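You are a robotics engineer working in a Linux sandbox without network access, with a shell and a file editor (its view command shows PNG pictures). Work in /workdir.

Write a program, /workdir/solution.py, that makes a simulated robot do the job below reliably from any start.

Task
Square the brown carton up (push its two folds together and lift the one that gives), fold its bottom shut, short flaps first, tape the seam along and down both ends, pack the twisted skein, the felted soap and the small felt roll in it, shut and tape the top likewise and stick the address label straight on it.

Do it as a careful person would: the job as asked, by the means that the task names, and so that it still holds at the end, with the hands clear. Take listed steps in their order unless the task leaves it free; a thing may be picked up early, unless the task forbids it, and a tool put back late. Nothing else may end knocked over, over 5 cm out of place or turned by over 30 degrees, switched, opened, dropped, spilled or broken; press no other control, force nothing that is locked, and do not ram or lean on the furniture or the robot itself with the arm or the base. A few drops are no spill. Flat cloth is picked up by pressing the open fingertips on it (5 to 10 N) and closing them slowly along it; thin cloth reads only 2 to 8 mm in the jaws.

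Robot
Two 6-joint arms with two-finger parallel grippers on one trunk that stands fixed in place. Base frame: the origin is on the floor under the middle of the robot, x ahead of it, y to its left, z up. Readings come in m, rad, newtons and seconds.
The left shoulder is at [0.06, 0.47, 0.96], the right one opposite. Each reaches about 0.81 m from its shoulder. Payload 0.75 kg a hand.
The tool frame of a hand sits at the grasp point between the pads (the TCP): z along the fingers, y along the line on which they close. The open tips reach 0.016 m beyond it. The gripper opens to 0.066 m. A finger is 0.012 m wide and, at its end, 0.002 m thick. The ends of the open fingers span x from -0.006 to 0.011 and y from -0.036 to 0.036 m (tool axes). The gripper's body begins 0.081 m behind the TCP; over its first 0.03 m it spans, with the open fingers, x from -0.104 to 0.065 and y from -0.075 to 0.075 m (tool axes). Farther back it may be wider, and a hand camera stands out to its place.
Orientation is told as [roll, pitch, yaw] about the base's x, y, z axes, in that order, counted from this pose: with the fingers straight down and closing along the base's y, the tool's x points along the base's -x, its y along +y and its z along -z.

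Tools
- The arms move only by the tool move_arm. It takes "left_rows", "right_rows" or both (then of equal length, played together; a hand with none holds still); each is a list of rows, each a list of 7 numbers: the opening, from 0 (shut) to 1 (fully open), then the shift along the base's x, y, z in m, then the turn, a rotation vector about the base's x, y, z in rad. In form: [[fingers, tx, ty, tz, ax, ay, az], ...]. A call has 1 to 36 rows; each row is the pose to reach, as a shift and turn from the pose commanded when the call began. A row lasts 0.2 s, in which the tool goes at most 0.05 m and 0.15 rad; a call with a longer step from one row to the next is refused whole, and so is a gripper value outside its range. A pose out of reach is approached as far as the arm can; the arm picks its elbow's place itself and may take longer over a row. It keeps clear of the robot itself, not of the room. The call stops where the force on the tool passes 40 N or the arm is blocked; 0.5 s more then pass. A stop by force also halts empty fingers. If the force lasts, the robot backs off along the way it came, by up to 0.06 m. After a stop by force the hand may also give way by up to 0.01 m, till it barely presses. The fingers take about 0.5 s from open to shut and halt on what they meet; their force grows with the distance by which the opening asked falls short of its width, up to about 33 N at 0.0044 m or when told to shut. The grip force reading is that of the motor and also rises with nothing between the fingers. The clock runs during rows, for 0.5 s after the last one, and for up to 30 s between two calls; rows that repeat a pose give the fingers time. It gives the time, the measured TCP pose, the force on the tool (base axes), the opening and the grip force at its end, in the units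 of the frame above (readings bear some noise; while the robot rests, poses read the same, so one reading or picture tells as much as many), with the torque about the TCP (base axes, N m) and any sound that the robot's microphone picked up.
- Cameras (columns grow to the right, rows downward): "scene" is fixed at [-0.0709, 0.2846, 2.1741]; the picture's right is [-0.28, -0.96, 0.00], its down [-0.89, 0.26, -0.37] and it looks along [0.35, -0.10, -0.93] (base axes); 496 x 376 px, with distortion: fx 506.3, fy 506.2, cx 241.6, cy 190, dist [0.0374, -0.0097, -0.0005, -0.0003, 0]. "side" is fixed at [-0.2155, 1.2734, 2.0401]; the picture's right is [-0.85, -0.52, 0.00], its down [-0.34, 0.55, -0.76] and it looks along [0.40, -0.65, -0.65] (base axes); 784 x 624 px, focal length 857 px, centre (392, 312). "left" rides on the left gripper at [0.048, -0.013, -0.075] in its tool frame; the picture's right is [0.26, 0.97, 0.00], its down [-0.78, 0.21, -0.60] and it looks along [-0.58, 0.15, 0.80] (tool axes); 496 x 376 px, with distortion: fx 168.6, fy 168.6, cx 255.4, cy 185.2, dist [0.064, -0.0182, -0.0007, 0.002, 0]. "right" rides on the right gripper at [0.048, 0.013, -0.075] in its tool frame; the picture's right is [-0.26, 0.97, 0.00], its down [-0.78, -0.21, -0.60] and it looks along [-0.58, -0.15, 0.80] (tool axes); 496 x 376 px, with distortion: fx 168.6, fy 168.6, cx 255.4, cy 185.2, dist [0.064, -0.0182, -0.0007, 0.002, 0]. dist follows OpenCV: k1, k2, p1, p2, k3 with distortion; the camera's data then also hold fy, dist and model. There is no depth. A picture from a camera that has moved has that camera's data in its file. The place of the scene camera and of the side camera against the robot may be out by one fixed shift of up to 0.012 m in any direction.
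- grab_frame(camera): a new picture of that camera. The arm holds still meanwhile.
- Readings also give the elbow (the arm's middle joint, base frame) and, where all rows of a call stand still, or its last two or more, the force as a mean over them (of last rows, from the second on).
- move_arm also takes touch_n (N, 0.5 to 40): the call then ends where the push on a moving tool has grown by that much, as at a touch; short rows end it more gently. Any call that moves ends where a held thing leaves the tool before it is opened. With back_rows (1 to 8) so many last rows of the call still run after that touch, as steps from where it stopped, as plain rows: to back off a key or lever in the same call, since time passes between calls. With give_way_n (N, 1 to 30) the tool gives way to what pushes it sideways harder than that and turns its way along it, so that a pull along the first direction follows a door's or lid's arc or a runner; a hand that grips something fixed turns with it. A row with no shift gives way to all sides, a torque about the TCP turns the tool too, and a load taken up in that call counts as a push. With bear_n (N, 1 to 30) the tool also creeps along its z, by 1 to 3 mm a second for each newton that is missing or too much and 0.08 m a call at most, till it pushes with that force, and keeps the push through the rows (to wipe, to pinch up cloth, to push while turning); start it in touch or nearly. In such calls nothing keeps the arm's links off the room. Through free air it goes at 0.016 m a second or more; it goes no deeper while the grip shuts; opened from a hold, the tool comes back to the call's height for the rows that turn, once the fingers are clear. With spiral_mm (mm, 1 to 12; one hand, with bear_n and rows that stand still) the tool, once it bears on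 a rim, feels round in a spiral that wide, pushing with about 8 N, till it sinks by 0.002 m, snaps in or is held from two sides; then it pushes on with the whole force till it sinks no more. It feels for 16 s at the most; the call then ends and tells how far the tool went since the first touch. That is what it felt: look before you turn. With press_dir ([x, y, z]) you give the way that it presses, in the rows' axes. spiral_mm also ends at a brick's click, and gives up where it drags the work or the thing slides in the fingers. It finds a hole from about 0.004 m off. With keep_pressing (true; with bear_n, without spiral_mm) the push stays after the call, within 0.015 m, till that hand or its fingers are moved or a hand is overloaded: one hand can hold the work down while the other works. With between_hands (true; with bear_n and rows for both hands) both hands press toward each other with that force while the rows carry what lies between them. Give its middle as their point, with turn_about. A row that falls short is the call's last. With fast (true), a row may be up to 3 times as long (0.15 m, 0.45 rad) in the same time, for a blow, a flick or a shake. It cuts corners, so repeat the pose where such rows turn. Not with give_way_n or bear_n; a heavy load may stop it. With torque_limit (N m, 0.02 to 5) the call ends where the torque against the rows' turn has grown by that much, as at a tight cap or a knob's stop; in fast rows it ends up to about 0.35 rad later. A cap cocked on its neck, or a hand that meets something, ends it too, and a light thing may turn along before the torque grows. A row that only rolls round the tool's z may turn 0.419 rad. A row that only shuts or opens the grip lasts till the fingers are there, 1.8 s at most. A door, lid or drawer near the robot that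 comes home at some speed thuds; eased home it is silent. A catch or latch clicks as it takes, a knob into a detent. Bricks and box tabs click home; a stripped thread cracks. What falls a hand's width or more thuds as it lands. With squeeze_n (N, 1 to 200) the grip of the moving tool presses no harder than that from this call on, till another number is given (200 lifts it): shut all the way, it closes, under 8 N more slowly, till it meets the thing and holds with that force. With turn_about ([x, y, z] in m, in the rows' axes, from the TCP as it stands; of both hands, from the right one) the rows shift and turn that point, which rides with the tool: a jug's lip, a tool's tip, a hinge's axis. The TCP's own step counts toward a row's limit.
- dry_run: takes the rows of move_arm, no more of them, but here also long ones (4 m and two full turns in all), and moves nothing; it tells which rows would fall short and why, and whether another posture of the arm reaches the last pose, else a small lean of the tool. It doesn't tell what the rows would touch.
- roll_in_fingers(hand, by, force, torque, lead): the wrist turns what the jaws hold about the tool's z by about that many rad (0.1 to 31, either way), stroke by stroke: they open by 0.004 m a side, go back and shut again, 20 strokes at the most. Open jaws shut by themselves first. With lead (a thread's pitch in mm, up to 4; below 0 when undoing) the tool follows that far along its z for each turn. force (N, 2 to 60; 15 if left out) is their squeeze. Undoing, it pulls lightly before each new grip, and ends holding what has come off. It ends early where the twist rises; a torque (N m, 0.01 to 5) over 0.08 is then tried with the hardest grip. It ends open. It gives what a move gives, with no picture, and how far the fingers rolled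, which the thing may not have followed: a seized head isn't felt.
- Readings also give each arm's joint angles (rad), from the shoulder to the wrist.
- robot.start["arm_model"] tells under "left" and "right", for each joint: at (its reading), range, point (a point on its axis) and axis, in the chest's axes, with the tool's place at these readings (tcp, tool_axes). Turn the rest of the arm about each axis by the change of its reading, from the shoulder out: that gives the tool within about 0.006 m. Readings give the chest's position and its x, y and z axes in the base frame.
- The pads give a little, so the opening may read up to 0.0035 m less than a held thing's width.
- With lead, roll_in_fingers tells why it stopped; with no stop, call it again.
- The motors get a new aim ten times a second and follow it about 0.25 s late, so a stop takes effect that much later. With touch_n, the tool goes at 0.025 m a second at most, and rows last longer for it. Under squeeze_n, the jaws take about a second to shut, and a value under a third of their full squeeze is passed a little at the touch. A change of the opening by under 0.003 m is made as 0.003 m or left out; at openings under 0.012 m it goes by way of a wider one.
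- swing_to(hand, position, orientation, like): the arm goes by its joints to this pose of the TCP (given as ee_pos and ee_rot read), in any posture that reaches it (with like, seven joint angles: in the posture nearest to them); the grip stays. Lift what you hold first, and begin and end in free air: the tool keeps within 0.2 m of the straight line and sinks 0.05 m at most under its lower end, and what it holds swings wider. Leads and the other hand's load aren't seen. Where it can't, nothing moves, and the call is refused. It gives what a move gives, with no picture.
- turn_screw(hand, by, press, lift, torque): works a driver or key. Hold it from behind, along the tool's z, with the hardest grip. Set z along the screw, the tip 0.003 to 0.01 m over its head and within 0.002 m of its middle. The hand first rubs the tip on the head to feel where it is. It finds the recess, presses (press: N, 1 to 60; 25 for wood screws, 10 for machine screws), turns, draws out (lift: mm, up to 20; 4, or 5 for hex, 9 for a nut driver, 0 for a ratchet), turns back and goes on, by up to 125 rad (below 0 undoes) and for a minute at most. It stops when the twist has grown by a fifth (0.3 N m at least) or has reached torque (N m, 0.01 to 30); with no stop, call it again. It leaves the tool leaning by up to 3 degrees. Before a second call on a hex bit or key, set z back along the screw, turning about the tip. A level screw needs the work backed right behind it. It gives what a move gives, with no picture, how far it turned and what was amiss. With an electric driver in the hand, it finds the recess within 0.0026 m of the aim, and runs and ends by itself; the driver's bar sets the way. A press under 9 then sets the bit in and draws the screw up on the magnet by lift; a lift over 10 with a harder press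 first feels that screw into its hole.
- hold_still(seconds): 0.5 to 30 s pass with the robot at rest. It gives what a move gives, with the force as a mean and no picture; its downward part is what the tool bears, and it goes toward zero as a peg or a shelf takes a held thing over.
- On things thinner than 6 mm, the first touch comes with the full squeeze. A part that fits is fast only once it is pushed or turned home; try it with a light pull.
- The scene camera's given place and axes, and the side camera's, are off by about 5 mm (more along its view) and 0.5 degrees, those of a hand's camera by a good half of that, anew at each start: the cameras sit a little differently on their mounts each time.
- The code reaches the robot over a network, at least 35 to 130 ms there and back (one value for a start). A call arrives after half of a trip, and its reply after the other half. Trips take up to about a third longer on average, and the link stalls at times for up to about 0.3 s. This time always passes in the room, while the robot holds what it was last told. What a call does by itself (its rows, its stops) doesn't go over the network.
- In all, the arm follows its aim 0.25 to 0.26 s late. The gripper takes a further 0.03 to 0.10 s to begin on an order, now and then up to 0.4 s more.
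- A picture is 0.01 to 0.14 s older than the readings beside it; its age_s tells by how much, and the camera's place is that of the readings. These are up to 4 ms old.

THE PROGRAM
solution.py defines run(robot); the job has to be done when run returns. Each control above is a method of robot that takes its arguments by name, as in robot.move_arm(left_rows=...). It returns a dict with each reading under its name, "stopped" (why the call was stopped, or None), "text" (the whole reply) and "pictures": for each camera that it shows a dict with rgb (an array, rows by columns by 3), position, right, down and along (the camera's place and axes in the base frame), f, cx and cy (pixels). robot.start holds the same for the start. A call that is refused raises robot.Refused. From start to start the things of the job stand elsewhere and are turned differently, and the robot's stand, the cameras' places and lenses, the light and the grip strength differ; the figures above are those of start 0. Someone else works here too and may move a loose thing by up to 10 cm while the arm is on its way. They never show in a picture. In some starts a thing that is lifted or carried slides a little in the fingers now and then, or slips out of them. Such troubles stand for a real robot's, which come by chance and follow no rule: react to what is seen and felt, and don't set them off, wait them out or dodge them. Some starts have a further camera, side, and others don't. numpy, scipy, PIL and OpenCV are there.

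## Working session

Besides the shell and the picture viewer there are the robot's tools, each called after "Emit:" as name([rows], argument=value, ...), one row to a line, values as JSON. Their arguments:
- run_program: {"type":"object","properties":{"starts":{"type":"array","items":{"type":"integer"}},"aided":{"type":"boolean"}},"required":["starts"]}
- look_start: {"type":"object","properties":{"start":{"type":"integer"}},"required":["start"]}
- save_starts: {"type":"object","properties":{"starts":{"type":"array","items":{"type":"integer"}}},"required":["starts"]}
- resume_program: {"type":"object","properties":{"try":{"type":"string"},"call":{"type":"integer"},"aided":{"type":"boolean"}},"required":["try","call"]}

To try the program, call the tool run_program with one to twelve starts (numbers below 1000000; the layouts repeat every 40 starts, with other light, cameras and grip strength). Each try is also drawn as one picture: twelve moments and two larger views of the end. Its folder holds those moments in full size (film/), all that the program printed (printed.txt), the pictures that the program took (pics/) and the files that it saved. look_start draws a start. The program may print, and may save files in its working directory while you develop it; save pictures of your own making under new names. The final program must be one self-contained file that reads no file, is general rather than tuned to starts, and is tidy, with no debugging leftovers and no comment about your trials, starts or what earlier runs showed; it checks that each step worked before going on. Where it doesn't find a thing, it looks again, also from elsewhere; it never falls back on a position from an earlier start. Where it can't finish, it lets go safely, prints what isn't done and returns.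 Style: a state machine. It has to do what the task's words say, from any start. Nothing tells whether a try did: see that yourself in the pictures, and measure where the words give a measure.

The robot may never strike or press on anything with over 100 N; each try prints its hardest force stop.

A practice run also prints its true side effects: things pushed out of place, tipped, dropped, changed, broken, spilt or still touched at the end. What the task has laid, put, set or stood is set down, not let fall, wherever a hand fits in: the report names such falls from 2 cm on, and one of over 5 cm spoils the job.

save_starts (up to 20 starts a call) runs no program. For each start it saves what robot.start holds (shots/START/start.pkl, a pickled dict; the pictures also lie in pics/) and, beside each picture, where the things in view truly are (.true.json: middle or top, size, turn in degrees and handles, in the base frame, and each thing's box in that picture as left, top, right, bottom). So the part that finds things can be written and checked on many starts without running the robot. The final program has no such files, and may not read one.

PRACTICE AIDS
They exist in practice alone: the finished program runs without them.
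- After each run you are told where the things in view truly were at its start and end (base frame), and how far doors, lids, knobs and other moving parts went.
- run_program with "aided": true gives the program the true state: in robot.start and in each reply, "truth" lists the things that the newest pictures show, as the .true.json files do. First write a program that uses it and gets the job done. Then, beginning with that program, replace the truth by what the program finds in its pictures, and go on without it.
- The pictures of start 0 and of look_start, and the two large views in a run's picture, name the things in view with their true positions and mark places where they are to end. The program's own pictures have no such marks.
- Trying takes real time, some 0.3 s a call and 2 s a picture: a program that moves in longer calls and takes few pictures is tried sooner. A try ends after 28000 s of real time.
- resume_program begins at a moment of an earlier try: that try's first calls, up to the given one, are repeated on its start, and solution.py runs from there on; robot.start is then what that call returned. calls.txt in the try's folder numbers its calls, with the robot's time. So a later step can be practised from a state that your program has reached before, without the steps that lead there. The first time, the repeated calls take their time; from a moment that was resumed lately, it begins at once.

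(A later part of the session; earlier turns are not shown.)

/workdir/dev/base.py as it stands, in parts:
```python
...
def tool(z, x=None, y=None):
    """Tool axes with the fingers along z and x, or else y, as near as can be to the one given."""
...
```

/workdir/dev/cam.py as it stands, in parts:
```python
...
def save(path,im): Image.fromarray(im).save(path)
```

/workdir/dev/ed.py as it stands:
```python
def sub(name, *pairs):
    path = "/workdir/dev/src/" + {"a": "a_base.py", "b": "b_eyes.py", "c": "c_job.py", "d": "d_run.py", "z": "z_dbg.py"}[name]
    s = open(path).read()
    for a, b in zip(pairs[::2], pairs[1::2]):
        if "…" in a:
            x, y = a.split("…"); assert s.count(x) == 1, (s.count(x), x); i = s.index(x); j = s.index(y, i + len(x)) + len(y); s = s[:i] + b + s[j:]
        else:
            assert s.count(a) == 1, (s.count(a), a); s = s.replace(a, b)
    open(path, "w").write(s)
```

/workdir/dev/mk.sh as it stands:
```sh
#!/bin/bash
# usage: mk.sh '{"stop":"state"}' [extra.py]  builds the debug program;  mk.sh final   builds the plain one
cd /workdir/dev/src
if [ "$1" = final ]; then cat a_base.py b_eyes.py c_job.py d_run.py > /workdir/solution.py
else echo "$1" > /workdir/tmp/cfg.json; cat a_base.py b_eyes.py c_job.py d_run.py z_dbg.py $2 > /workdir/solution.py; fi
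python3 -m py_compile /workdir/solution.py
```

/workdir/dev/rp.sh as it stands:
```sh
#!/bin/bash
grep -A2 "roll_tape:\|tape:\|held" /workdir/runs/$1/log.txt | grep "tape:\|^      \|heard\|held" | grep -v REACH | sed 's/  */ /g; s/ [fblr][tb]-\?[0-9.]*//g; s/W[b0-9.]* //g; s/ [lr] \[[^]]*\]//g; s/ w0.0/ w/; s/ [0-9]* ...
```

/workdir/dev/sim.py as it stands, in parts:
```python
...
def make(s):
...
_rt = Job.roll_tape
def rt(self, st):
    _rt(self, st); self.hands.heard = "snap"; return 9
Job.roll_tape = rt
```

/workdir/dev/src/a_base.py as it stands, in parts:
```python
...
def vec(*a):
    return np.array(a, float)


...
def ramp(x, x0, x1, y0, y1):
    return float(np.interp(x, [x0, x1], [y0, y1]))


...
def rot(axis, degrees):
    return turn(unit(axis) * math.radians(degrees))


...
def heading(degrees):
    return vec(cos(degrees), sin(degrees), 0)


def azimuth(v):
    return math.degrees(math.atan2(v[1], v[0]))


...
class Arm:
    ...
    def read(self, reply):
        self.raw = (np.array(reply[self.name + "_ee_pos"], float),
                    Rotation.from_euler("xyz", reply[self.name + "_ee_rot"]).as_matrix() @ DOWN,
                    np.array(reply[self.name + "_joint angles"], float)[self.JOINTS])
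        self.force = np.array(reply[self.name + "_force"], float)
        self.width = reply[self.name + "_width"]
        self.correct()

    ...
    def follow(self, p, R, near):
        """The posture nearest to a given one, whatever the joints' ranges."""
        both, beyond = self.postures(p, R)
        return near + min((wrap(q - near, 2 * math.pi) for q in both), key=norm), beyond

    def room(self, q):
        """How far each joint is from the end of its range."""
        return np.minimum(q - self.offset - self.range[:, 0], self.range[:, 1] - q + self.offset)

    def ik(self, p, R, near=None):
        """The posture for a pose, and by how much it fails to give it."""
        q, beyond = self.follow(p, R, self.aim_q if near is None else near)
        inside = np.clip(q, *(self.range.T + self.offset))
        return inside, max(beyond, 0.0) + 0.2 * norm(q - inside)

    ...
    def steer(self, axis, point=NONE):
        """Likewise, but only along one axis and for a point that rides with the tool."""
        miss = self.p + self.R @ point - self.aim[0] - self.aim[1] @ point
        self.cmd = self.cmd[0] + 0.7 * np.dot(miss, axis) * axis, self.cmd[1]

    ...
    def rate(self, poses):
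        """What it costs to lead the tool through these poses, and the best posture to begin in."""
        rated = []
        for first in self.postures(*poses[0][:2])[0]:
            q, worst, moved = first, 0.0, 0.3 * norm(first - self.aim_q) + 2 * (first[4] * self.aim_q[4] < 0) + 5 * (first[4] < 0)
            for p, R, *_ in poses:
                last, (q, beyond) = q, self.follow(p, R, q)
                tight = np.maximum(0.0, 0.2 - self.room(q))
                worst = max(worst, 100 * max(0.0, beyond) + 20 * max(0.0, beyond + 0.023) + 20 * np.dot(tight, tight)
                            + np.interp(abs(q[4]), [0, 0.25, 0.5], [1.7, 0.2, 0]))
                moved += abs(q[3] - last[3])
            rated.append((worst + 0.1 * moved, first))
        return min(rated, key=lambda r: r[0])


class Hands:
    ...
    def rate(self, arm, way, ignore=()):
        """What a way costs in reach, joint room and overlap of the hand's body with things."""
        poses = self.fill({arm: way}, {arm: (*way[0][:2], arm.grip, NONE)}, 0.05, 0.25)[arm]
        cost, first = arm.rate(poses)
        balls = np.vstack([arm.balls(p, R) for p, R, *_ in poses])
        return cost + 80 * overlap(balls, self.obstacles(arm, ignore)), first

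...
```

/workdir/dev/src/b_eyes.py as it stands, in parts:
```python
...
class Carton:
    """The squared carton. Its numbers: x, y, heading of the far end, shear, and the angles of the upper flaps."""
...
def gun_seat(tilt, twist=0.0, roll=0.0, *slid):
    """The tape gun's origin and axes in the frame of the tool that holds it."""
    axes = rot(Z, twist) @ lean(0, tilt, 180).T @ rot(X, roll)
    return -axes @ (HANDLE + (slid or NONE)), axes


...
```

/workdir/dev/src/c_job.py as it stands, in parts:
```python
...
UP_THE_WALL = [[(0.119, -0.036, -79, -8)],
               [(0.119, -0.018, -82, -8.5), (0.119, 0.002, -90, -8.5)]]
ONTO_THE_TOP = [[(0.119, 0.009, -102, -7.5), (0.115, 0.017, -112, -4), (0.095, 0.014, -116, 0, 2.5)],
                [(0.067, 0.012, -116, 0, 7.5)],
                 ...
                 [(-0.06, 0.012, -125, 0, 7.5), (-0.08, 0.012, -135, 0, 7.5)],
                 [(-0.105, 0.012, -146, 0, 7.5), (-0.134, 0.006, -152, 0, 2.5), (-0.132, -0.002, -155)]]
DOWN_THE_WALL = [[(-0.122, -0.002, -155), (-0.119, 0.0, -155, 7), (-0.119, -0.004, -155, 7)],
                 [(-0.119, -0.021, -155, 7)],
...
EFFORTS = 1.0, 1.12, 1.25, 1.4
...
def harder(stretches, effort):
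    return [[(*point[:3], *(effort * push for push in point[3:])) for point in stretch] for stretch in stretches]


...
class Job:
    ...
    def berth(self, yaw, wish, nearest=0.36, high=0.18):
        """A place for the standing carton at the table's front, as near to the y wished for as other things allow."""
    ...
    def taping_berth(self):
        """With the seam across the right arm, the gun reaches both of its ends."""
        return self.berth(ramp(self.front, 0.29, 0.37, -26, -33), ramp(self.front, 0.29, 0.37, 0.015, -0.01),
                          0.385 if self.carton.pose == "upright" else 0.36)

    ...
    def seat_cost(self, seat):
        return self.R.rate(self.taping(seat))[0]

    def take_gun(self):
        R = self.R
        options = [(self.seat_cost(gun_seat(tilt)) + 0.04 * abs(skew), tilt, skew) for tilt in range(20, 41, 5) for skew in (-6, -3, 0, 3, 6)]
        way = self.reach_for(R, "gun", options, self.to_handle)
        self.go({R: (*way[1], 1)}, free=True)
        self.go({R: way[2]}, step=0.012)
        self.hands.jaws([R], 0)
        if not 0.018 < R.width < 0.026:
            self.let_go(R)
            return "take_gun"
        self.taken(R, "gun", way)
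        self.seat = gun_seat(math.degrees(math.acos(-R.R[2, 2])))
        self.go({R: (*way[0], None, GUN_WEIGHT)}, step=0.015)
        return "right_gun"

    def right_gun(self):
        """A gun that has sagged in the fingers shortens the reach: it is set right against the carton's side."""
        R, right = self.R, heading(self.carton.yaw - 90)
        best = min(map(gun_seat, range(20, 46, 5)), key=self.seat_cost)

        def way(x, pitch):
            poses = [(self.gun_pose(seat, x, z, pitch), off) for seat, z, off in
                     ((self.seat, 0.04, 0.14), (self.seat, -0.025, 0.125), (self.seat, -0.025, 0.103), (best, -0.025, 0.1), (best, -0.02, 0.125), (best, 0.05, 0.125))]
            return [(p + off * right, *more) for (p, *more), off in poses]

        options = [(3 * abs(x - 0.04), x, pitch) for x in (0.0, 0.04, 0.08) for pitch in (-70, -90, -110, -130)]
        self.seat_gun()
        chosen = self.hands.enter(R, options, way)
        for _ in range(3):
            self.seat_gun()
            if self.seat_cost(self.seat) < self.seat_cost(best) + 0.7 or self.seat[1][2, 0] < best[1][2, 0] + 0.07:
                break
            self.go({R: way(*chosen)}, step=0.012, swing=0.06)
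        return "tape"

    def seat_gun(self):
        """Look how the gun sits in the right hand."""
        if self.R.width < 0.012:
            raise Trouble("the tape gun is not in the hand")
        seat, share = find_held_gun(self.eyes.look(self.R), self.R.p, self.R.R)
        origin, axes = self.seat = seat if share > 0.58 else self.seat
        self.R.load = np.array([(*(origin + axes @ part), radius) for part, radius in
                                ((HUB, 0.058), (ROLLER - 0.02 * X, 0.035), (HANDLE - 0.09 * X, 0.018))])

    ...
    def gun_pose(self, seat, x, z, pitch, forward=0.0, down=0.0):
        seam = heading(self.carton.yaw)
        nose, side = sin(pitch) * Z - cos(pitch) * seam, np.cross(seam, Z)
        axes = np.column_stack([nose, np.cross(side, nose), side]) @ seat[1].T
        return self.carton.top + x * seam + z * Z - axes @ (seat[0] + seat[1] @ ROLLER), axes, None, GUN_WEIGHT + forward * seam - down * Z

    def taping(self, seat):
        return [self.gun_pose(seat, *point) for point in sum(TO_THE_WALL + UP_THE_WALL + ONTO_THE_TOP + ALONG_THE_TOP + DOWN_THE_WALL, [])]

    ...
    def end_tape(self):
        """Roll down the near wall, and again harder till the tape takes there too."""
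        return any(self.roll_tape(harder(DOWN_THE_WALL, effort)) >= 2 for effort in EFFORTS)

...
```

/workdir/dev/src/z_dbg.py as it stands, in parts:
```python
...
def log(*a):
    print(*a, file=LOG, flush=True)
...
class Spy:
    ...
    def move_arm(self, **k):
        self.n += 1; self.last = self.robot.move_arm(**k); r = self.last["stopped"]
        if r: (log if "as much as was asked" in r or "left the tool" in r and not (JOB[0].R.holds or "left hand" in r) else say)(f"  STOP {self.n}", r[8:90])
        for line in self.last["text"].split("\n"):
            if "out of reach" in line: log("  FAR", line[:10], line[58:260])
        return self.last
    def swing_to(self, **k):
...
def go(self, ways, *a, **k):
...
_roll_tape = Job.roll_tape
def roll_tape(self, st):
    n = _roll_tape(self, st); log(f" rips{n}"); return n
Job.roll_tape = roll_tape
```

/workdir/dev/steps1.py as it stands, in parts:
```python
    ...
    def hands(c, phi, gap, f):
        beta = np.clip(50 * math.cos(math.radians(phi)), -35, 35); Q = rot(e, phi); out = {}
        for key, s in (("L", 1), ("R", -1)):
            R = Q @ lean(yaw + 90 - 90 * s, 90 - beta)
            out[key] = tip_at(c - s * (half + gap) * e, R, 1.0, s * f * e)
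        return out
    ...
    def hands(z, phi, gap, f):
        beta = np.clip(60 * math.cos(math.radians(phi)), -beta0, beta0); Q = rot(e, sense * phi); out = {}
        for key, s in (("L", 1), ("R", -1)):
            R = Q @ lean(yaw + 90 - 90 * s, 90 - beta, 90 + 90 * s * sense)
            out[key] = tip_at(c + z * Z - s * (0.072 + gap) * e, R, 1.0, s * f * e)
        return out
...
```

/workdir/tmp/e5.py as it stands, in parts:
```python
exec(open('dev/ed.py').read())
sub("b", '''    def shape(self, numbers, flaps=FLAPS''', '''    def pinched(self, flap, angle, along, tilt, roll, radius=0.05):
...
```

```bash
cd /workdir && cat > tmp/e6.py <<'E'
exec(open('dev/ed.py').read())
sub("c", '''               [(0.119, -0.018, -82, -8.5), (0.119, 0.002, -90, -8.5)]]
ONTO_THE_TOP = [[(0.119, 0.009, -102, -7.5), (0.115, 0.017, -112, -4),''', '''               [(0.119, -0.018, -82, -8), (0.119, 0.002, -90, -7.5)]]
ONTO_THE_TOP = [[(0.119, 0.009, -102, -6.5), (0.115, 0.017, -112, -3),''',
'''(-0.134, 0.006, -152, 0, 2.5), (-0.132, -0.002, -155)]]
DOWN_THE_WALL = …EFFORTS''', '''(-0.134, 0.006, -155, 0, 2.5), (-0.132, 0.0, -162)]]
DOWN_THE_WALL = [[(-0.126, -0.005, -162)], [(-0.119, -0.005, -162, 2)], [(-0.119, -0.005, -162, 4)], [(-0.119, -0.007, -162, 6)],
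                 [(-0.119, -0.028, -158, 6)], [(-0.119, -0.052, -152, 6)]]
EFFORTS''',
'''    def roll_tape(self, stretches):…        return self.hands.heard.count("rip")
''', '''    def seat_under(self, push=0.0):
        """The gun twists in the fingers as it is pushed against a wall: its seat once that push has dropped to this."""
        now = self.R.push @ heading(self.carton.yaw)
        back = rot(Z, azimuth(self.seat[1][:, 0]) * (min(push / now, 1.0) - 1 if abs(now) > 1 else 0.0))
        return back @ self.seat[0], back @ self.seat[1]

    def roll_tape(self, stretches, *axes):
        """Lead the roller, steering it sideways and along these axes. Gives the number of rips heard as the tape unrolls."""
        self.hands.heard = ""
        for stretch in stretches:
            self.seat_gun()
            self.go({self.R: [self.gun_pose(self.seat_under(*point[3:4]), *point) for point in stretch]}, step=0.007)
            for axis in (heading(self.carton.yaw + 90), *axes):
                self.R.steer(axis, self.roller)
        return self.hands.heard.count("rip")
''', '''harder(DOWN_THE_WALL, effort)) >= 2''', '''harder(DOWN_THE_WALL, effort), Z) >= 2''',
'''        best = min(map(gun_seat, range(20, 46, 5)), key=self.seat_cost)''', '''        best = gun_seat(2 + min(range(20, 46, 5), key=lambda tilt: self.seat_cost(gun_seat(tilt))))''',
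'''seat if share > 0.58 else''', '''seat if share > 0.66 else''')
sub("z", '''def roll_tape(self, st):
    n = _roll_tape(self, st);''', '''def roll_tape(self, *st):
    n = _roll_tape(self, *st);''')
E
python3 tmp/e6.py; sed -i 's/def rt(self, st):/def rt(self, *st):/; s/_rt(self, st)/_rt(self, *st)/' dev/sim.py; dev/mk.sh '{"stop":"put_gun","max":1,"peek":["roll_tape"],"every":3,"cams":["scene"]}'
```

```text
(no output)
```

Emit:
resume_program(try="117_start13", call=158, aided=true)

```text
start 13: the program ran to its end; ended at 324 s after 45 calls; force stops 2, the hardest at 40 N; side effects: order back bottom is still touched; order gun is still touched; picture: runs/120_start13/film.png
truly, at the start (base frame, m): brown carton middle [0.443, 0.173, 0.742], turned -70.0 degrees; twisted skein middle [0.484, 0.596, 0.758], turned 59.0 degrees; brown carton inside top [0.401, 0.158, 0.813], turned -70.0 degrees; felted soap middle [0.47, 0.378, 0.756], turned 27.0 degrees; small felt roll middle [0.594, 0.383, 0.759], turned -94.0 degrees; address label middle [0.596, -0.326, 0.815], turned -115.0 degrees; brown carton back bottom flap middle [0.411, 0.012, 0.751], turned to 0.0 degrees (shut 90.0, open 0.0); brown carton front bottom flap middle [0.362, 0.143, 0.742], turned to 0.0 degrees (shut 90.0, open 0.0); brown carton left bottom flap middle [0.353, 0.177, 0.748], turned to 0.0 degrees (shut 90.0, open 0.0); brown carton back wall middle [0.492, 0.042, 0.751], turned to 178.0 degrees (shut 90.0, open 0.0); brown carton left wall middle [0.431, 0.206, 0.748], turned to 2.0 degrees (shut 90.0, open 0.0); brown carton back top flap middle [0.573, 0.072, 0.751], turned to 0.0 degrees (shut 90.0, open 0.0); brown carton front top flap middle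 [0.524, 0.203, 0.742], turned to 0.0 degrees (shut 90.0, open 0.0); brown carton left top flap middle [0.508, 0.235, 0.748], turned to 0.0 degrees (shut 90.0, open 0.0); teal tape gun middle [0.591, -0.128, 0.769], turned 9.0 degrees; leaflet middle [0.716, 0.388, 0.887], turned -86.0 degrees
truly, at the end (base frame, m): brown carton middle [0.371, -0.015, 0.861], turned -30.0 degrees; twisted skein middle [0.484, 0.596, 0.758], turned 59.0 degrees; brown carton inside top [0.407, 0.047, 0.906], turned -30.0 degrees; felted soap middle [0.47, 0.378, 0.756], turned 27.0 degrees; small felt roll middle [0.594, 0.383, 0.759], turned -94.0 degrees; address label middle [0.596, -0.326, 0.815], turned -115.0 degrees; brown carton back bottom flap middle [0.431, 0.075, 0.912], turned to 90.3 degrees (shut 90.0, open 0.0); brown carton back wall middle [0.449, 0.106, 0.861], turned to 92.8 degrees (shut 90.0, open 0.0); brown carton right bottom flap middle [0.472, 0.011, 0.908], turned to 90.0 degrees (shut 90.0, open 0.0); teal tape gun middle [0.186, 0.18, 0.947], turned -35.0 degrees; brown carton front bottom flap middle [0.389, 0.016, 0.912], turned to 90.3 degrees (shut 90.0, open 0.0); brown carton left bottom flap middle [0.347, 0.08, 0.908], turned to 90.0 degrees (shut 90.0, open 0.0); brown carton left wall middle [0.317, 0.099, 0.861], turned to 87.2 degrees (shut 90.0, open 0.0); brown carton back top flap middle [0.448, 0.106, 0.775], turned to 1.3 degrees (shut 90.0, open 0.0); brown carton left top flap middle [0.317, 0.1, 0.779], turned to -0.9 degrees (shut 90.0, open 0.0); leaflet middle [0.716, 0.388, 0.887], turned -86.0 degrees
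truly, parts that move: brown carton back bottom flap turns from 90 (shut) to 0 (open) degrees: 0 at the start, 0 to 90.3 on the way, 90.3 at the end; brown carton front bottom flap turns from 90 (shut) to 0 (open) degrees: 0 at the start, 0 to 90.3 on the way, 90.3 at the end; brown carton left bottom flap turns from 90 (shut) to 0 (open) degrees: 0 at the start, 0 to 90 on the way, 90 at the end; brown carton back wall turns from 90 (shut) to 0 (open) degrees: 178 at the start, 92.8 to 178 on the way, 92.8 at the end; brown carton left wall turns from 90 (shut) to 0 (open) degrees: 2 at the start, 2 to 87.2 on the way, 87.2 at the end; brown carton back top flap turns from 90 (shut) to 0 (open) degrees: 0 at the start, 0 to 1.7 on the way, 1.3 at the end; brown carton front top flap turns from 90 (shut) to 0 (open) degrees: 0 at the start, 0 to 0 on the way, 0 at the end; brown carton left top flap turns from 90 (shut) to 0 (open) degrees: 0 at the start, -0.9 to 0 on the way, -0.9 at the end
resumed 119_start13/state158.key tape 0.000
  STOP 189 in row 1 (right hand): the force on the tool passed its limit at 40 N (the reading
tape: stopped in row 1 (right hand): the force on the tool passed its limit at 40 N (the readings are from after the stop); the commanded pose is now the measured one
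  STOP 191 in row 5 (right hand): the force on the tool passed its limit at 40 N (the reading
recover: stopped in row 5 (right hand): the force on the tool passed its limit at 40 N (the readings are from after the stop); the commanded pose is now the measured one
tape@158 recover@189 recover@191 -> recover
```

```bash
cd /workdir && dev/rp.sh 120_start13 | head -40
```

```text
 held 25/-0 033 q0.78 
161 e[0 -1 3] r1 w216 T0.13 c [368, -015, 0.86] -31 t89 [142 -0 -34.] psi -82 err [2 -0 1.] axis -0.4 -1.1 held 26/-0 033 q0.78 
163 e[-14 14 -7] r5 w224 T0.84 rip c [368, -015, 0.86] -31 t89 [124 -1 -53.] psi -86 err [-9 8 6.] axis 2.7 0.3 held 25/-5 0.02 q0.79 
165 e[-12 14 -7] r5 w23 T0.60 rip c [368, -015, 0.86] -31 t89 [124 2 -10.] psi -96 err [-5 6 2.] axis 2.8 0.6 held 24/-7 013 q0.81 
167 e[-1 -1 -1] r1 w216 T0.30 rip c [368, -015, 0.86] -31 t89 [95 -4 10.] psi -115 err [18 -7 9.] axis 2.0 0.9 held 24/0 034 q0.80 
169 e[4 -6 -3] r2 w216 T0.44 rip c [368, -015, 0.86] -31 t89 [85 -2 10.] psi -119 err [-2 1 1.] axis 0.1 -0.1 held 24/-0 033 q0.80 
171 e[5 -5 -2] r2 w216 T0.40 rip c [368, -015, 0.86] -31 t89 [49 -0 11.] psi -113 err [-3 1 1.] axis 0.1 -0.3 
172 e[0 0 2] r0 w518 held 24/-1 032 q0.80 
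177 e[7 -1 -2] r3 w216 T0.43 rip, rip c [369, -013, 0.86] -31 t89 [-10 4 10.] psi -118 err [-2 -1 3.] axis 0.7 -0.2 held 24/-1 032 q0.79 
179 e[6 -2 -7] r3 w216 T0.54 rip, rip, rip c [369, -013, 0.86] -31 t89 [-62 0 9.] psi -138 err [-3 0 2.] axis 0.7 1.1 held 25/-1 0.03 q0.79 
181 e[2 0 2] r2 w216 T0.51 rip, rip c [369, -013, 0.86] -31 t89 [-131 3 -10.] psi -159 err [-1 1 5.] axis -0.6 -0.5 held 25/-0 032 q0.79 
183 e[-1 0 -6] r2 w216 T0.45 c [369, -013, 0.86] -31 t89 [-126 -1 -19.] psi -160 err [-1 2 3.] axis -0.9 0.5 held 25/-0 032 q0.79 
185 e[3 3 -10] r2 w216 T0.63 c [0.37, -013, 0.86] -31 [-118 2 -23.] psi -160 err [-1 2 3.] axis -0.9 0.7 held 25/0 034 q0.79 
187 e[3 2 -11] r2 w216 T0.62 c [0.37, -013, 0.86] -30 [-118 3 -26.] psi -159 err [0 2 3.] axis -2.2 0.9 held 25/0 035 q0.79 
189 e[0 0 0] r0 w221 T0.26 rip ^ raised in roll_tape:1742
```

```bash
cd /workdir && grep -v "^      " runs/120_start13/log.txt | sed -n 24,60p | cut -c1-170; grep "roll_tape" runs/119_start13/log.txt | tail -8 | cut -c1-150
```

```text
 [172 298s tape:1781] l [0.395 0.162 0.966] e[0 0 2] r0 F[ 5 -7  1] w0.0518
  choose left [-90.0] [ 0.5  0.7  1.   0.8  1.5 -0.1] 0.06
 [173 301s travel:519] l [0.456 0.098 0.964] e[0 1 0] r1 F[-9  5 -1] w0.0
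 [174 302s steady:1769] l [0.445 0.08  0.929] e[0 0 2] r0 F[2 0 2] w0.0
 [175 304s steady:1770] l [0.442 0.082 0.91 ] e[-2  2 -4] r1 F[ 2  0 14] w0.0
  held 24/-1 roller [0.18  0.032 0.08 ] q0.80
 [177 307s roll_tape:1742] r [0.356 0.103 1.111] e[ 7 -1 -2] r3 F[-1 -8  2] w0.0216 T0.43 g30
   heard  rip, rip
  held 24/-1 roller [0.181 0.032 0.079] q0.79
 [179 311s roll_tape:1742] r [0.26  0.16  1.078] e[ 6 -2 -7] r3 F[  0 -10   1] w0.0216 T0.54 g29
   heard  rip, rip, rip
  held 25/-1 roller [0.18  0.03  0.082] q0.79
 [181 316s roll_tape:1742] r [0.16  0.221 1.007] e[2 0 2] r2 F[  3 -16  -4] w0.0216 T0.51 g29
   heard  rip, rip
 rips7
  held 25/-0 roller [0.18  0.032 0.082] q0.79
 [183 318s roll_tape:1742] r [0.163 0.218 0.993] e[-1  0 -6] r2 F[-3 17 -6] w0.0216 T0.45 g29
  held 25/-0 roller [0.18  0.032 0.083] q0.79
 [185 319s roll_tape:1742] r [0.172 0.217 0.99 ] e[  3   3 -10] r2 F[-3 22 -9] w0.0216 T0.63 g29
  held 25/0 roller [0.18  0.034 0.083] q0.79
 [187 320s roll_tape:1742] r [0.172 0.216 0.989] e[  3   2 -11] r2 F[ -5  31 -13] w0.0216 T0.62 g29
  held 25/0 roller [0.179 0.035 0.082] q0.79
  STOP 189 in row 1 (right hand): the force on the tool passed its limit at 40 N (the reading
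  TROUBLE stopped in row 1 (right hand): the force on the tool passed its limit at 40 N (the readings are from after the stop); the commanded pose is now the measured one
 [189 321s roll_tape:1742] r [0.178 0.215 0.983] e[0 0 0] r0 F[ 1 -7 -2] w0.0221 T0.26 g29
   heard  rip
  ^ raised in roll_tape:1742
== recover 189
 [190 322s free_hands:1176] r [0.15  0.233 0.991] e[-2  3  8] r2 F[  3 -17  -3] w0.0221 T0.33 g29
  STOP 191 in row 5 (right hand): the force on the tool passed its limit at 40 N (the reading
  TROUBLE stopped in row 5 (right hand): the force on the tool passed its limit at 40 N (the readings are from after the stop); the commanded pose is now the measured one
 [191 324s free_hands:1178] r [0.15  0.224 0.953] e[0 0 0] r0 F[  1 -15  -4] w0.0221 T0.28 g29
  ^ raised in free_hands:1178
== recover 191
 [179 311s roll_tape:1737] r [0.259 0.161 1.077] e[ 5 -2 -8] r4 F[ 0 -8  2] w0.0216 T0.44 g29
 [181 316s roll_tape:1737] r [0.172 0.215 1.02 ] e[ 2  0 -3] r2 F[  2 -15  -5] w0.0216 T0.54 g29
 [183 318s roll_tape:1737] r [0.201 0.207 1.008] e[ 21  -1 -13] r4 F[-4  5 -5] w0.023 T0.76 g29
 [185 319s roll_tape:1737] r [0.198 0.204 0.993] e[ 20  -4 -11] r6 F[-4 11 -5] w0.0246 T0.98 g29
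 [187 321s roll_tape:1737] r [0.189 0.204 0.971] e[ 11  -5 -13] r5 F[-6 14 -6] w0.0255 T1.10 g29
 [189 324s roll_tape:1737] r [0.186 0.207 1.015] e[ 9 -2 -7] r5 F[-6 12 -3] w0.0255 T1.01 g29
 [191 325s roll_tape:1737] r [0.187 0.207 1.007] e[10 -2  3] r6 F[-6  4  0] w0.0255 T1.05 g29
 [193 327s roll_tape:1737] r [0.187 0.205 0.99 ] e[10 -4  5] r6 F[-6  4 -1] w0.0255 T1.15 g29
```

```bash
cd /workdir && cat > tmp/p3.py <<'E'
exec(open('/workdir/dev/sim.py').read())
def prof(job, t):
    way=job.taping(gun_seat(t)); q=job.R.rate(way)[1]; qs=[]; bs=[]
    for p,R,*_ in way: q,be=job.R.follow(p,R,q); qs.append(q); bs.append(be)
    qs=np.array(qs); return np.abs(qs[:,4]).min(), min(job.R.room(q).min() for q in qs), max(bs[:9]), max(bs[9:])
for s in range(40):
    job=make(s)
    if 'gun' not in job.places: continue
    out=[]
    for pose in ("bottom up","upright"):
        job.carton=Carton(pose,0,0,0); b=job.taping_berth(); job.carton=Carton(pose,*b)
        t=min(range(20,46,5), key=lambda t: job.seat_cost(gun_seat(t))); a=prof(job,t)
        best=None
        for yaw in range(-38,-17,2):
            bb=job.berth(yaw, ramp(job.front, 0.29, 0.37, 0.015, -0.01), 0.385 if pose=="upright" else 0.36); job.carton=Carton(pose,*bb)
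            for tt in range(25,46,5):
                r=prof(job,tt); c=max(r[2],r[3]+0.01)*20+np.interp(r[0],[0,.25,.5],[1.7,.2,0])
                if not best or c<best[0]: best=c,bb,tt,r
        f=lambda r: f"q5 {r[0]:.2f} far {r[2]*1000:.0f} near {r[3]*1000:.0f}"
        out.append(f"y{b[1]:.3f} {b[2]:.0f} t{t} {f(a)} -> y{best[1][1]:.3f} {best[1][2]:.0f} t{best[2]} {f(best[3])}")
    if b[1]>0.025 or s<3: print(s, f"{job.front:.2f}", ' | '.join(out))
E
python3 tmp/p3.py
```

```text
0 0.32 y0.005 -29 t35 q5 0.49 far -35 near -49 -> y0.005 -30 t25 q5 0.22 far -66 near -74 | y0.005 -29 t45 q5 0.57 far -35 near -22 -> y0.005 -28 t35 q5 0.28 far -58 near -62
1 0.30 y0.010 -27 t40 q5 0.62 far -29 near -39 -> y0.010 -26 t30 q5 0.33 far -56 near -78 | y0.010 -27 t45 q5 0.56 far -44 near -28 -> y0.010 -24 t35 q5 0.25 far -59 near -82
2 0.25 y0.015 -26 t40 q5 0.62 far -41 near -34 -> y0.015 -24 t30 q5 0.33 far -64 near -82 | y0.015 -26 t45 q5 0.56 far -38 near -29 -> y0.015 -24 t35 q5 0.26 far -56 near -78
5 0.25 y0.045 -26 t35 q5 0.52 far -39 near -22 -> y0.045 -24 t25 q5 0.23 far -61 near -69 | y0.045 -26 t40 q5 0.47 far -37 near -17 -> y0.040 -24 t35 q5 0.30 far -44 near -53
11 0.34 y0.025 -31 t35 q5 0.54 far -18 near -21 -> y0.025 -30 t25 q5 0.25 far -43 near -57 | y0.025 -31 t35 q5 0.34 far -45 near -26 -> y0.030 -28 t35 q5 0.33 far -31 near -40
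13 0.33 y0.045 -30 t30 q5 0.42 far -26 near -23 -> y0.050 -28 t25 q5 0.28 far -32 near -45 | y0.045 -30 t35 q5 0.37 far -41 near -12 -> y0.050 -26 t35 q5 0.35 far -22 near -34
14 0.30 y0.065 -27 t30 q5 0.42 far -29 near -19 -> y0.065 -24 t25 q5 0.27 far -34 near -55 | y0.065 -27 t30 q5 0.23 far -57 near -24 -> y0.065 -22 t35 q5 0.33 far -23 near -44
18 0.25 y0.070 -26 t30 q5 0.42 far -39 near -15 -> y0.065 -22 t25 q5 0.25 far -44 near -64 | y0.075 -26 t30 q5 0.24 far -48 near -20 -> y0.070 -22 t35 q5 0.34 far -20 near -39
22 0.25 y0.070 -26 t30 q5 0.42 far -39 near -15 -> y0.065 -22 t25 q5 0.25 far -44 near -64 | y0.075 -26 t30 q5 0.24 far -48 near -20 -> y0.070 -22 t35 q5 0.34 far -20 near -39
24 0.23 y0.035 -26 t35 q5 0.51 far -45 near -32 -> y0.030 -24 t30 q5 0.34 far -56 near -67 | y0.035 -26 t40 q5 0.45 far -42 near -26 -> y0.030 -24 t35 q5 0.28 far -49 near -63
29 0.25 y0.020 -26 t40 q5 0.63 far -38 near -29 -> y0.020 -24 t30 q5 0.33 far -61 near -77 | y0.025 -26 t45 q5 0.58 far -33 near -19 -> y0.020 -24 t35 q5 0.27 far -54 near -73
35 0.25 y0.020 -26 t40 q5 0.63 far -38 near -29 -> y0.020 -24 t30 q5 0.33 far -61 near -77 | y0.025 -26 t45 q5 0.58 far -33 near -19 -> y0.020 -24 t35 q5 0.27 far -54 near -73
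```

```bash
cd /workdir && cat > tmp/e6.py <<'E'
exec(open('dev/ed.py').read())
sub("a", '''        """Likewise, but only along one axis and for a point that rides with the tool."""…self.cmd[1]
''', '''        """Likewise, but only along one axis and for a point that rides with the tool; the next move makes it good."""
        miss = 0.7 * np.dot(self.p + self.R @ point - self.aim[0] - self.aim[1] @ point, axis) * axis
        self.cmd, self.aim = ((p + miss, R) for p, R in (self.cmd, self.aim))
        self.aim_q = self.ik(*self.aim)[0]
''', '''20 * max(0.0, beyond + 0.023)''', '''10 * max(0.0, beyond + 0.052)''')
sub("c", '''ramp(self.front, 0.29, 0.37, -26, -33)''', '''ramp(self.front, 0.29, 0.37, -24, -31)''')
E
python3 tmp/e6.py; sed -i 's/for yaw in range(-38,-17,2)/for yaw in [-24]/; s/ -> y{best.*")$/")/; s/if b\[1\]>0.025 or s<3/if b[1]>0.025 or s<3 or job.front>0.35/' tmp/p3.py; python3 tmp/p3.py
```

```text
0 0.32 y0.005 -27 t30 q5 0.34 far -43 near -81 | y0.005 -27 t40 q5 0.41 far -40 near -54
1 0.30 y0.010 -25 t35 q5 0.47 far -38 near -70 | y0.010 -25 t40 q5 0.40 far -49 near -60
2 0.25 y0.015 -24 t35 q5 0.46 far -50 near -65 | y0.015 -24 t40 q5 0.40 far -43 near -61
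5 0.25 y0.045 -24 t30 q5 0.37 far -48 near -53 | y0.040 -24 t35 q5 0.30 far -44 near -53
11 0.34 y0.030 -29 t25 q5 0.25 far -36 near -62 | y0.030 -29 t35 q5 0.33 far -34 near -36
13 0.33 y0.050 -28 t25 q5 0.28 far -31 near -48 | y0.050 -28 t35 q5 0.36 far -29 near -22
14 0.30 y0.065 -25 t25 q5 0.27 far -36 near -49 | y0.065 -25 t35 q5 0.35 far -35 near -23
18 0.25 y0.070 -24 t25 q5 0.26 far -47 near -45 | y0.070 -24 t35 q5 0.36 far -29 near -24
22 0.25 y0.070 -24 t25 q5 0.26 far -47 near -45 | y0.070 -24 t35 q5 0.36 far -29 near -24
24 0.23 y0.030 -24 t35 q5 0.49 far -42 near -51 | y0.030 -24 t40 q5 0.43 far -36 near -46
```

```bash
cd /workdir && cat > tmp/e6.py <<'E'
exec(open('dev/ed.py').read())
sub("c", '''gun_seat(2 + min(range(20, 46, 5), key=lambda tilt: self.seat_cost(gun_seat(tilt))))''', '''min(map(gun_seat, range(25, 46, 5)), key=self.seat_cost)''',
'''self.seat_cost(best) + 0.7''', '''self.seat_cost(best) + 0.35''', '''for tilt in range(20, 41, 5) for skew''', '''for tilt in range(25, 41, 5) for skew''',
'''        return self.berth(ramp(self.front, 0.29, 0.37, -24, -31)…else 0.36)
''', '''        yaw, wish = ramp(self.front, 0.29, 0.37, -24, -31), ramp(self.front, 0.29, 0.37, 0.015, -0.01)
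        x, y, _ = self.berth(yaw, wish, 0.385 if self.carton.pose == "upright" else 0.36)
        return vec(x, y, yaw + 35 * (y - wish))
''')
E
python3 tmp/e6.py; dev/mk.sh '{"stop":"put_gun","max":1,"peek":["roll_tape"],"every":3,"cams":["scene"]}'
```

```text
(no output)
```

Emit:
resume_program(try="117_start13", call=158, aided=true)

```text
start 13: the program ran to its end; ended at 326 s after 48 calls; force stops 2, the hardest at 40 N; side effects: order back bottom is still touched; order gun is still touched; picture: runs/121_start13/film.png
truly, at the start (base frame, m): brown carton middle [0.443, 0.173, 0.742], turned -70.0 degrees; twisted skein middle [0.484, 0.596, 0.758], turned 59.0 degrees; brown carton inside top [0.401, 0.158, 0.813], turned -70.0 degrees; felted soap middle [0.47, 0.378, 0.756], turned 27.0 degrees; small felt roll middle [0.594, 0.383, 0.759], turned -94.0 degrees; address label middle [0.596, -0.326, 0.815], turned -115.0 degrees; brown carton back bottom flap middle [0.411, 0.012, 0.751], turned to 0.0 degrees (shut 90.0, open 0.0); brown carton front bottom flap middle [0.362, 0.143, 0.742], turned to 0.0 degrees (shut 90.0, open 0.0); brown carton left bottom flap middle [0.353, 0.177, 0.748], turned to 0.0 degrees (shut 90.0, open 0.0); brown carton back wall middle [0.492, 0.042, 0.751], turned to 178.0 degrees (shut 90.0, open 0.0); brown carton left wall middle [0.431, 0.206, 0.748], turned to 2.0 degrees (shut 90.0, open 0.0); brown carton back top flap middle [0.573, 0.072, 0.751], turned to 0.0 degrees (shut 90.0, open 0.0); brown carton front top flap middle [0.524, 0.203, 0.742], turned to 0.0 degrees (shut 90.0, open 0.0); brown carton left top flap middle [0.508, 0.235, 0.748], turned to 0.0 degrees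 (shut 90.0, open 0.0); teal tape gun middle [0.591, -0.128, 0.769], turned 9.0 degrees; leaflet middle [0.716, 0.388, 0.887], turned -86.0 degrees
truly, at the end (base frame, m): brown carton middle [0.37, -0.015, 0.861], turned -30.0 degrees; twisted skein middle [0.484, 0.596, 0.758], turned 59.0 degrees; brown carton inside top [0.406, 0.047, 0.906], turned -30.0 degrees; felted soap middle [0.47, 0.378, 0.756], turned 27.0 degrees; small felt roll middle [0.594, 0.383, 0.759], turned -94.0 degrees; address label middle [0.596, -0.326, 0.815], turned -115.0 degrees; brown carton back bottom flap middle [0.43, 0.075, 0.912], turned to 90.3 degrees (shut 90.0, open 0.0); brown carton back wall middle [0.448, 0.106, 0.861], turned to 92.8 degrees (shut 90.0, open 0.0); brown carton right bottom flap middle [0.471, 0.011, 0.908], turned to 90.0 degrees (shut 90.0, open 0.0); teal tape gun middle [0.186, 0.178, 0.945], turned -36.0 degrees; brown carton front bottom flap middle [0.388, 0.016, 0.912], turned to 90.3 degrees (shut 90.0, open 0.0); brown carton left bottom flap middle [0.347, 0.079, 0.908], turned to 90.0 degrees (shut 90.0, open 0.0); brown carton left wall middle [0.317, 0.099, 0.861], turned to 87.2 degrees (shut 90.0, open 0.0); brown carton back top flap middle [0.448, 0.106, 0.775], turned to 0.6 degrees (shut 90.0, open 0.0); brown carton left top flap middle [0.316, 0.099, 0.779], turned to -0.9 degrees (shut 90.0, open 0.0); leaflet middle [0.716, 0.388, 0.887], turned -86.0 degrees
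truly, parts that move: brown carton back bottom flap turns from 90 (shut) to 0 (open) degrees: 0 at the start, 0 to 90.3 on the way, 90.3 at the end; brown carton front bottom flap turns from 90 (shut) to 0 (open) degrees: 0 at the start, 0 to 90.3 on the way, 90.3 at the end; brown carton left bottom flap turns from 90 (shut) to 0 (open) degrees: 0 at the start, 0 to 90 on the way, 90 at the end; brown carton back wall turns from 90 (shut) to 0 (open) degrees: 178 at the start, 92.8 to 178 on the way, 92.8 at the end; brown carton left wall turns from 90 (shut) to 0 (open) degrees: 2 at the start, 2 to 87.2 on the way, 87.2 at the end; brown carton back top flap turns from 90 (shut) to 0 (open) degrees: 0 at the start, 0 to 1.1 on the way, 0.6 at the end; brown carton front top flap turns from 90 (shut) to 0 (open) degrees: 0 at the start, 0 to 0 on the way, 0 at the end; brown carton left top flap turns from 90 (shut) to 0 (open) degrees: 0 at the start, -0.9 to 0 on the way, -0.9 at the end
resumed 120_start13/state158.key tape 0.000
  STOP 191 in row 3 (right hand): the force on the tool passed its limit at 40 N (the reading
tape: stopped in row 3 (right hand): the force on the tool passed its limit at 40 N (the readings are from after the stop); the commanded pose is now the measured one
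  STOP 193 in row 5 (right hand): the force on the tool passed its limit at 40 N (the reading
recover: stopped in row 5 (right hand): the force on the tool passed its limit at 40 N (the readings are from after the stop); the commanded pose is now the measured one
tape@158 recover@191 recover@193 -> recover
```

```bash
cd /workdir && sed -i 's/ s\/ F\\\[\[^]\]\*\\\]\/\/;//' dev/rp.sh; dev/rp.sh 121_start13 | head -40
```

```text
 held 25/-0 033 q0.78 
161 e[0 0 3] r1 F[1 1 -1] w216 T0.07 c [368, -015, 0.86] -31 t89 [143 1 -35.] psi -82 err [1 0 1.] axis -0.6 -1.4 held 26/-0 033 q0.78 
163 e[-14 14 -8] r5 F[12 3 -6] w224 T0.74 rip c [368, -015, 0.86] -31 t89 [125 -1 -54.] psi -87 err [-11 8 6.] axis 2.8 0.1 held 25/-5 0.02 q0.79 
165 e[-13 14 -9] r5 F[12 3 -5] w227 T0.61 rip c [368, -015, 0.86] -31 t89 [123 -2 -11.] psi -96 err [-4 7 2.] axis 2.8 1.5 held 24/-7 013 q0.81 
167 e[-2 1 -2] r1 F[5 8 0] w216 T0.26 rip c [368, -015, 0.86] -31 t89 [93 -3 10.] psi -115 err [19 -8 9.] axis 1.9 0.9 held 24/0 035 q0.81 
169 e[5 -5 -3] r2 F[4 5 2] w216 T0.40 rip c [368, -015, 0.86] -31 t89 [86 -2 10.] psi -119 err [-2 1 1.] axis 0.2 -0.0 held 24/-0 033 q0.81 
171 e[7 -5 -3] r3 F[-3 -7 1] w216 T0.52 c [368, -015, 0.86] -31 t89 [52 1 10.] psi -113 err [-4 1 2.] axis 0.3 -0.6 
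172 e[0 0 1] r0 F[5 -7 1] w518 rip held 24/-1 0.03 q0.80 
177 e[7 -2 -2] r3 F[-1 -7 2] w216 T0.44 rip, rip c [369, -014, 0.86] -31 t89 [-10 2 10.] psi -118 err [-1 1 3.] axis 0.3 0.1 held 24/-1 031 q0.81 
179 e[4 -3 -8] r4 F[0 -9 1] w216 T0.46 rip, rip, rip c [369, -014, 0.86] -31 t89 [-61 -0 9.] psi -139 err [-3 1 2.] axis 0.1 1.2 held 24/-2 029 q0.81 
181 e[2 1 2] r2 F[2 -14 -3] w216 T0.53 rip, rip c [369, -014, 0.86] -31 t89 [-132 4 -10.] psi -159 err [-1 1 6.] axis -0.6 -0.6 held 25/-0 033 q0.79 
183 e[0 1 -1] r2 F[-2 12 -5] w216 T0.48 c [369, -014, 0.86] -31 t89 [-126 3 -14.] psi -160 err [-2 2 2.] axis -0.5 -0.4 held 25/-0 033 q0.79 
185 e[1 2 -14] r2 F[-6 26 -9] w216 T0.51 c [369, -014, 0.86] -31 t89 [-119 0 -26.] psi -160 err [0 3 3.] axis -1.2 0.7 held 25/0 033 q0.80 
187 e[3 1 -13] r2 F[-5 22 -12] w216 T0.65 c [369, -014, 0.86] -31 t89 [-119 0 -28.] psi -159 err [1 1 3.] axis -1.1 1.1 held 25/1 035 q0.79 
189 e[8 2 -4] r3 F[-8 31 -14] w221 T0.72 rip c [369, -014, 0.86] -30 t89 [-118 1 -28.] psi -157 err [5 3 10.] axis -3.7 1.3 held 24/3 042 q0.79 
191 e[0 0 0] r0 F[2 -13 -3] w224 T0.37 rip ^ raised in roll_tape:1744
```

```bash
cd /workdir && ls runs/121_start13/film; python3 - <<'E'
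from PIL import Image
im = Image.open('/workdir/runs/121_start13/film.png'); print(im.size); w, h = im.size
im.crop((0, int(h * 0.58), w, h)).save('/workdir/tmp/a.png')
E
grep -n "REACH\|FAR\|OFF" runs/121_start13/log.txt | head
```

```text
00_276s.png
01_283s.png
02_287s.png
03_291s.png
04_293s.png
05_295s.png
06_311s.png
07_317s.png
08_318s.png
09_319s.png
10_322s.png
11_326s.png
(1280, 1000)
```

View /workdir/tmp/a.png

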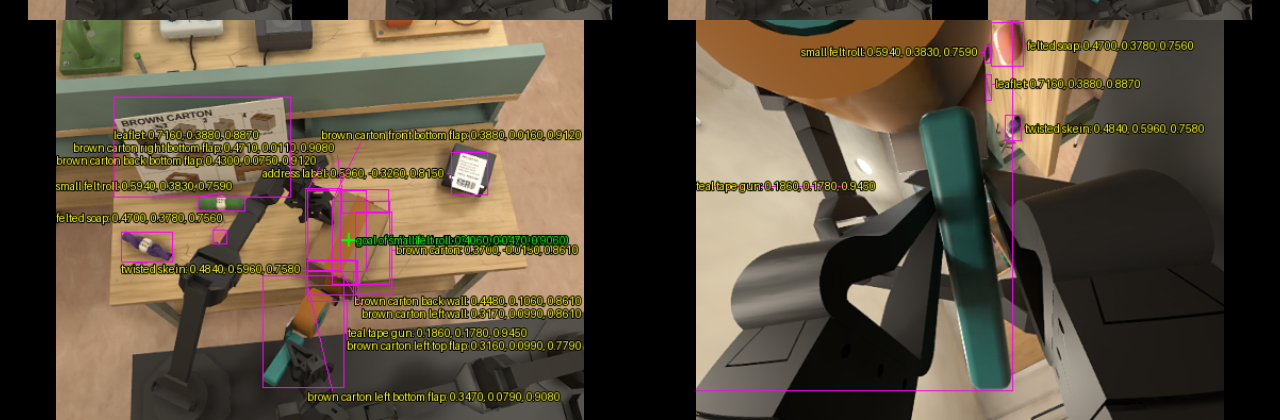

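```bash
cd /workdir && python3 - <<'E'
exec(open('dev/ed.py').read())
sub("z", '''r = self.last["stopped"]
''', '''r = self.last["stopped"]
        with open("forces.txt", "a") as f: print(self.n, *(v for s in ("left", "right") for key in ("_joint angles", "_force", "_wrist_torque") for v in self.last[s + key]), file=f)
        if r and "limit" in r: log("  TEXT", self.last["text"][:400].replace("\\n", " | "))
''')
E
dev/mk.sh '{"stop":"put_gun","max":2}'
```

```text
(no output)
```

Emit:
resume_program(try="117_start13", call=158)

```text
start 13: the program ran to its end; ended at 330 s after 37 calls; force stops 0; side effects: order gun is still touched; picture: runs/122_start13/film.png
truly, at the start (base frame, m): brown carton middle [0.443, 0.173, 0.742], turned -70.0 degrees; twisted skein middle [0.484, 0.596, 0.758], turned 59.0 degrees; brown carton inside top [0.401, 0.158, 0.813], turned -70.0 degrees; felted soap middle [0.47, 0.378, 0.756], turned 27.0 degrees; small felt roll middle [0.594, 0.383, 0.759], turned -94.0 degrees; address label middle [0.596, -0.326, 0.815], turned -115.0 degrees; brown carton back bottom flap middle [0.411, 0.012, 0.751], turned to 0.0 degrees (shut 90.0, open 0.0); brown carton front bottom flap middle [0.362, 0.143, 0.742], turned to 0.0 degrees (shut 90.0, open 0.0); brown carton left bottom flap middle [0.353, 0.177, 0.748], turned to 0.0 degrees (shut 90.0, open 0.0); brown carton back wall middle [0.492, 0.042, 0.751], turned to 178.0 degrees (shut 90.0, open 0.0); brown carton left wall middle [0.431, 0.206, 0.748], turned to 2.0 degrees (shut 90.0, open 0.0); brown carton back top flap middle [0.573, 0.072, 0.751], turned to 0.0 degrees (shut 90.0, open 0.0); brown carton front top flap middle [0.524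, 0.203, 0.742], turned to 0.0 degrees (shut 90.0, open 0.0); brown carton left top flap middle [0.508, 0.235, 0.748], turned to 0.0 degrees (shut 90.0, open 0.0); teal tape gun middle [0.591, -0.128, 0.769], turned 9.0 degrees; leaflet middle [0.716, 0.388, 0.887], turned -86.0 degrees
truly, at the end (base frame, m): brown carton middle [0.371, -0.013, 0.861], turned -30.0 degrees; twisted skein middle [0.484, 0.596, 0.758], turned 59.0 degrees; brown carton inside top [0.407, 0.049, 0.906], turned -30.0 degrees; felted soap middle [0.47, 0.378, 0.756], turned 27.0 degrees; small felt roll middle [0.594, 0.383, 0.759], turned -94.0 degrees; address label middle [0.596, -0.326, 0.815], turned -115.0 degrees; teal tape gun middle [0.233, 0.146, 1.175], turned -31.0 degrees; brown carton back bottom flap middle [0.431, 0.077, 0.912], turned to 90.3 degrees (shut 90.0, open 0.0); brown carton back wall middle [0.449, 0.108, 0.861], turned to 92.8 degrees (shut 90.0, open 0.0); brown carton right bottom flap middle [0.472, 0.013, 0.908], turned to 90.0 degrees (shut 90.0, open 0.0); brown carton left bottom flap middle [0.347, 0.082, 0.908], turned to 90.0 degrees (shut 90.0, open 0.0); brown carton front bottom flap middle [0.389, 0.018, 0.912], turned to 90.3 degrees (shut 90.0, open 0.0); brown carton back top flap middle [0.448, 0.107, 0.775], turned to 1.3 degrees (shut 90.0, open 0.0); brown carton left wall middle [0.317, 0.101, 0.861], turned to 87.2 degrees (shut 90.0, open 0.0); brown carton left top flap middle [0.317, 0.102, 0.779], turned to -0.8 degrees (shut 90.0, open 0.0); leaflet middle [0.716, 0.388, 0.887], turned -86.0 degrees
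truly, parts that move: brown carton back bottom flap turns from 90 (shut) to 0 (open) degrees: 0 at the start, 0 to 90.3 on the way, 90.3 at the end; brown carton front bottom flap turns from 90 (shut) to 0 (open) degrees: 0 at the start, 0 to 90.3 on the way, 90.3 at the end; brown carton left bottom flap turns from 90 (shut) to 0 (open) degrees: 0 at the start, 0 to 90 on the way, 90 at the end; brown carton back wall turns from 90 (shut) to 0 (open) degrees: 178 at the start, 92.8 to 178 on the way, 92.8 at the end; brown carton left wall turns from 90 (shut) to 0 (open) degrees: 2 at the start, 2 to 87.2 on the way, 87.2 at the end; brown carton back top flap turns from 90 (shut) to 0 (open) degrees: 0 at the start, 0 to 1.7 on the way, 1.3 at the end; brown carton front top flap turns from 90 (shut) to 0 (open) degrees: 0 at the start, 0 to 0 on the way, 0 at the end; brown carton left top flap turns from 90 (shut) to 0 (open) degrees: 0 at the start, -0.9 to 0 on the way, -0.8 at the end
resumed 121_start13/state158.key tape 0.000
tape@158 put_gun@195 -> put_gun
```

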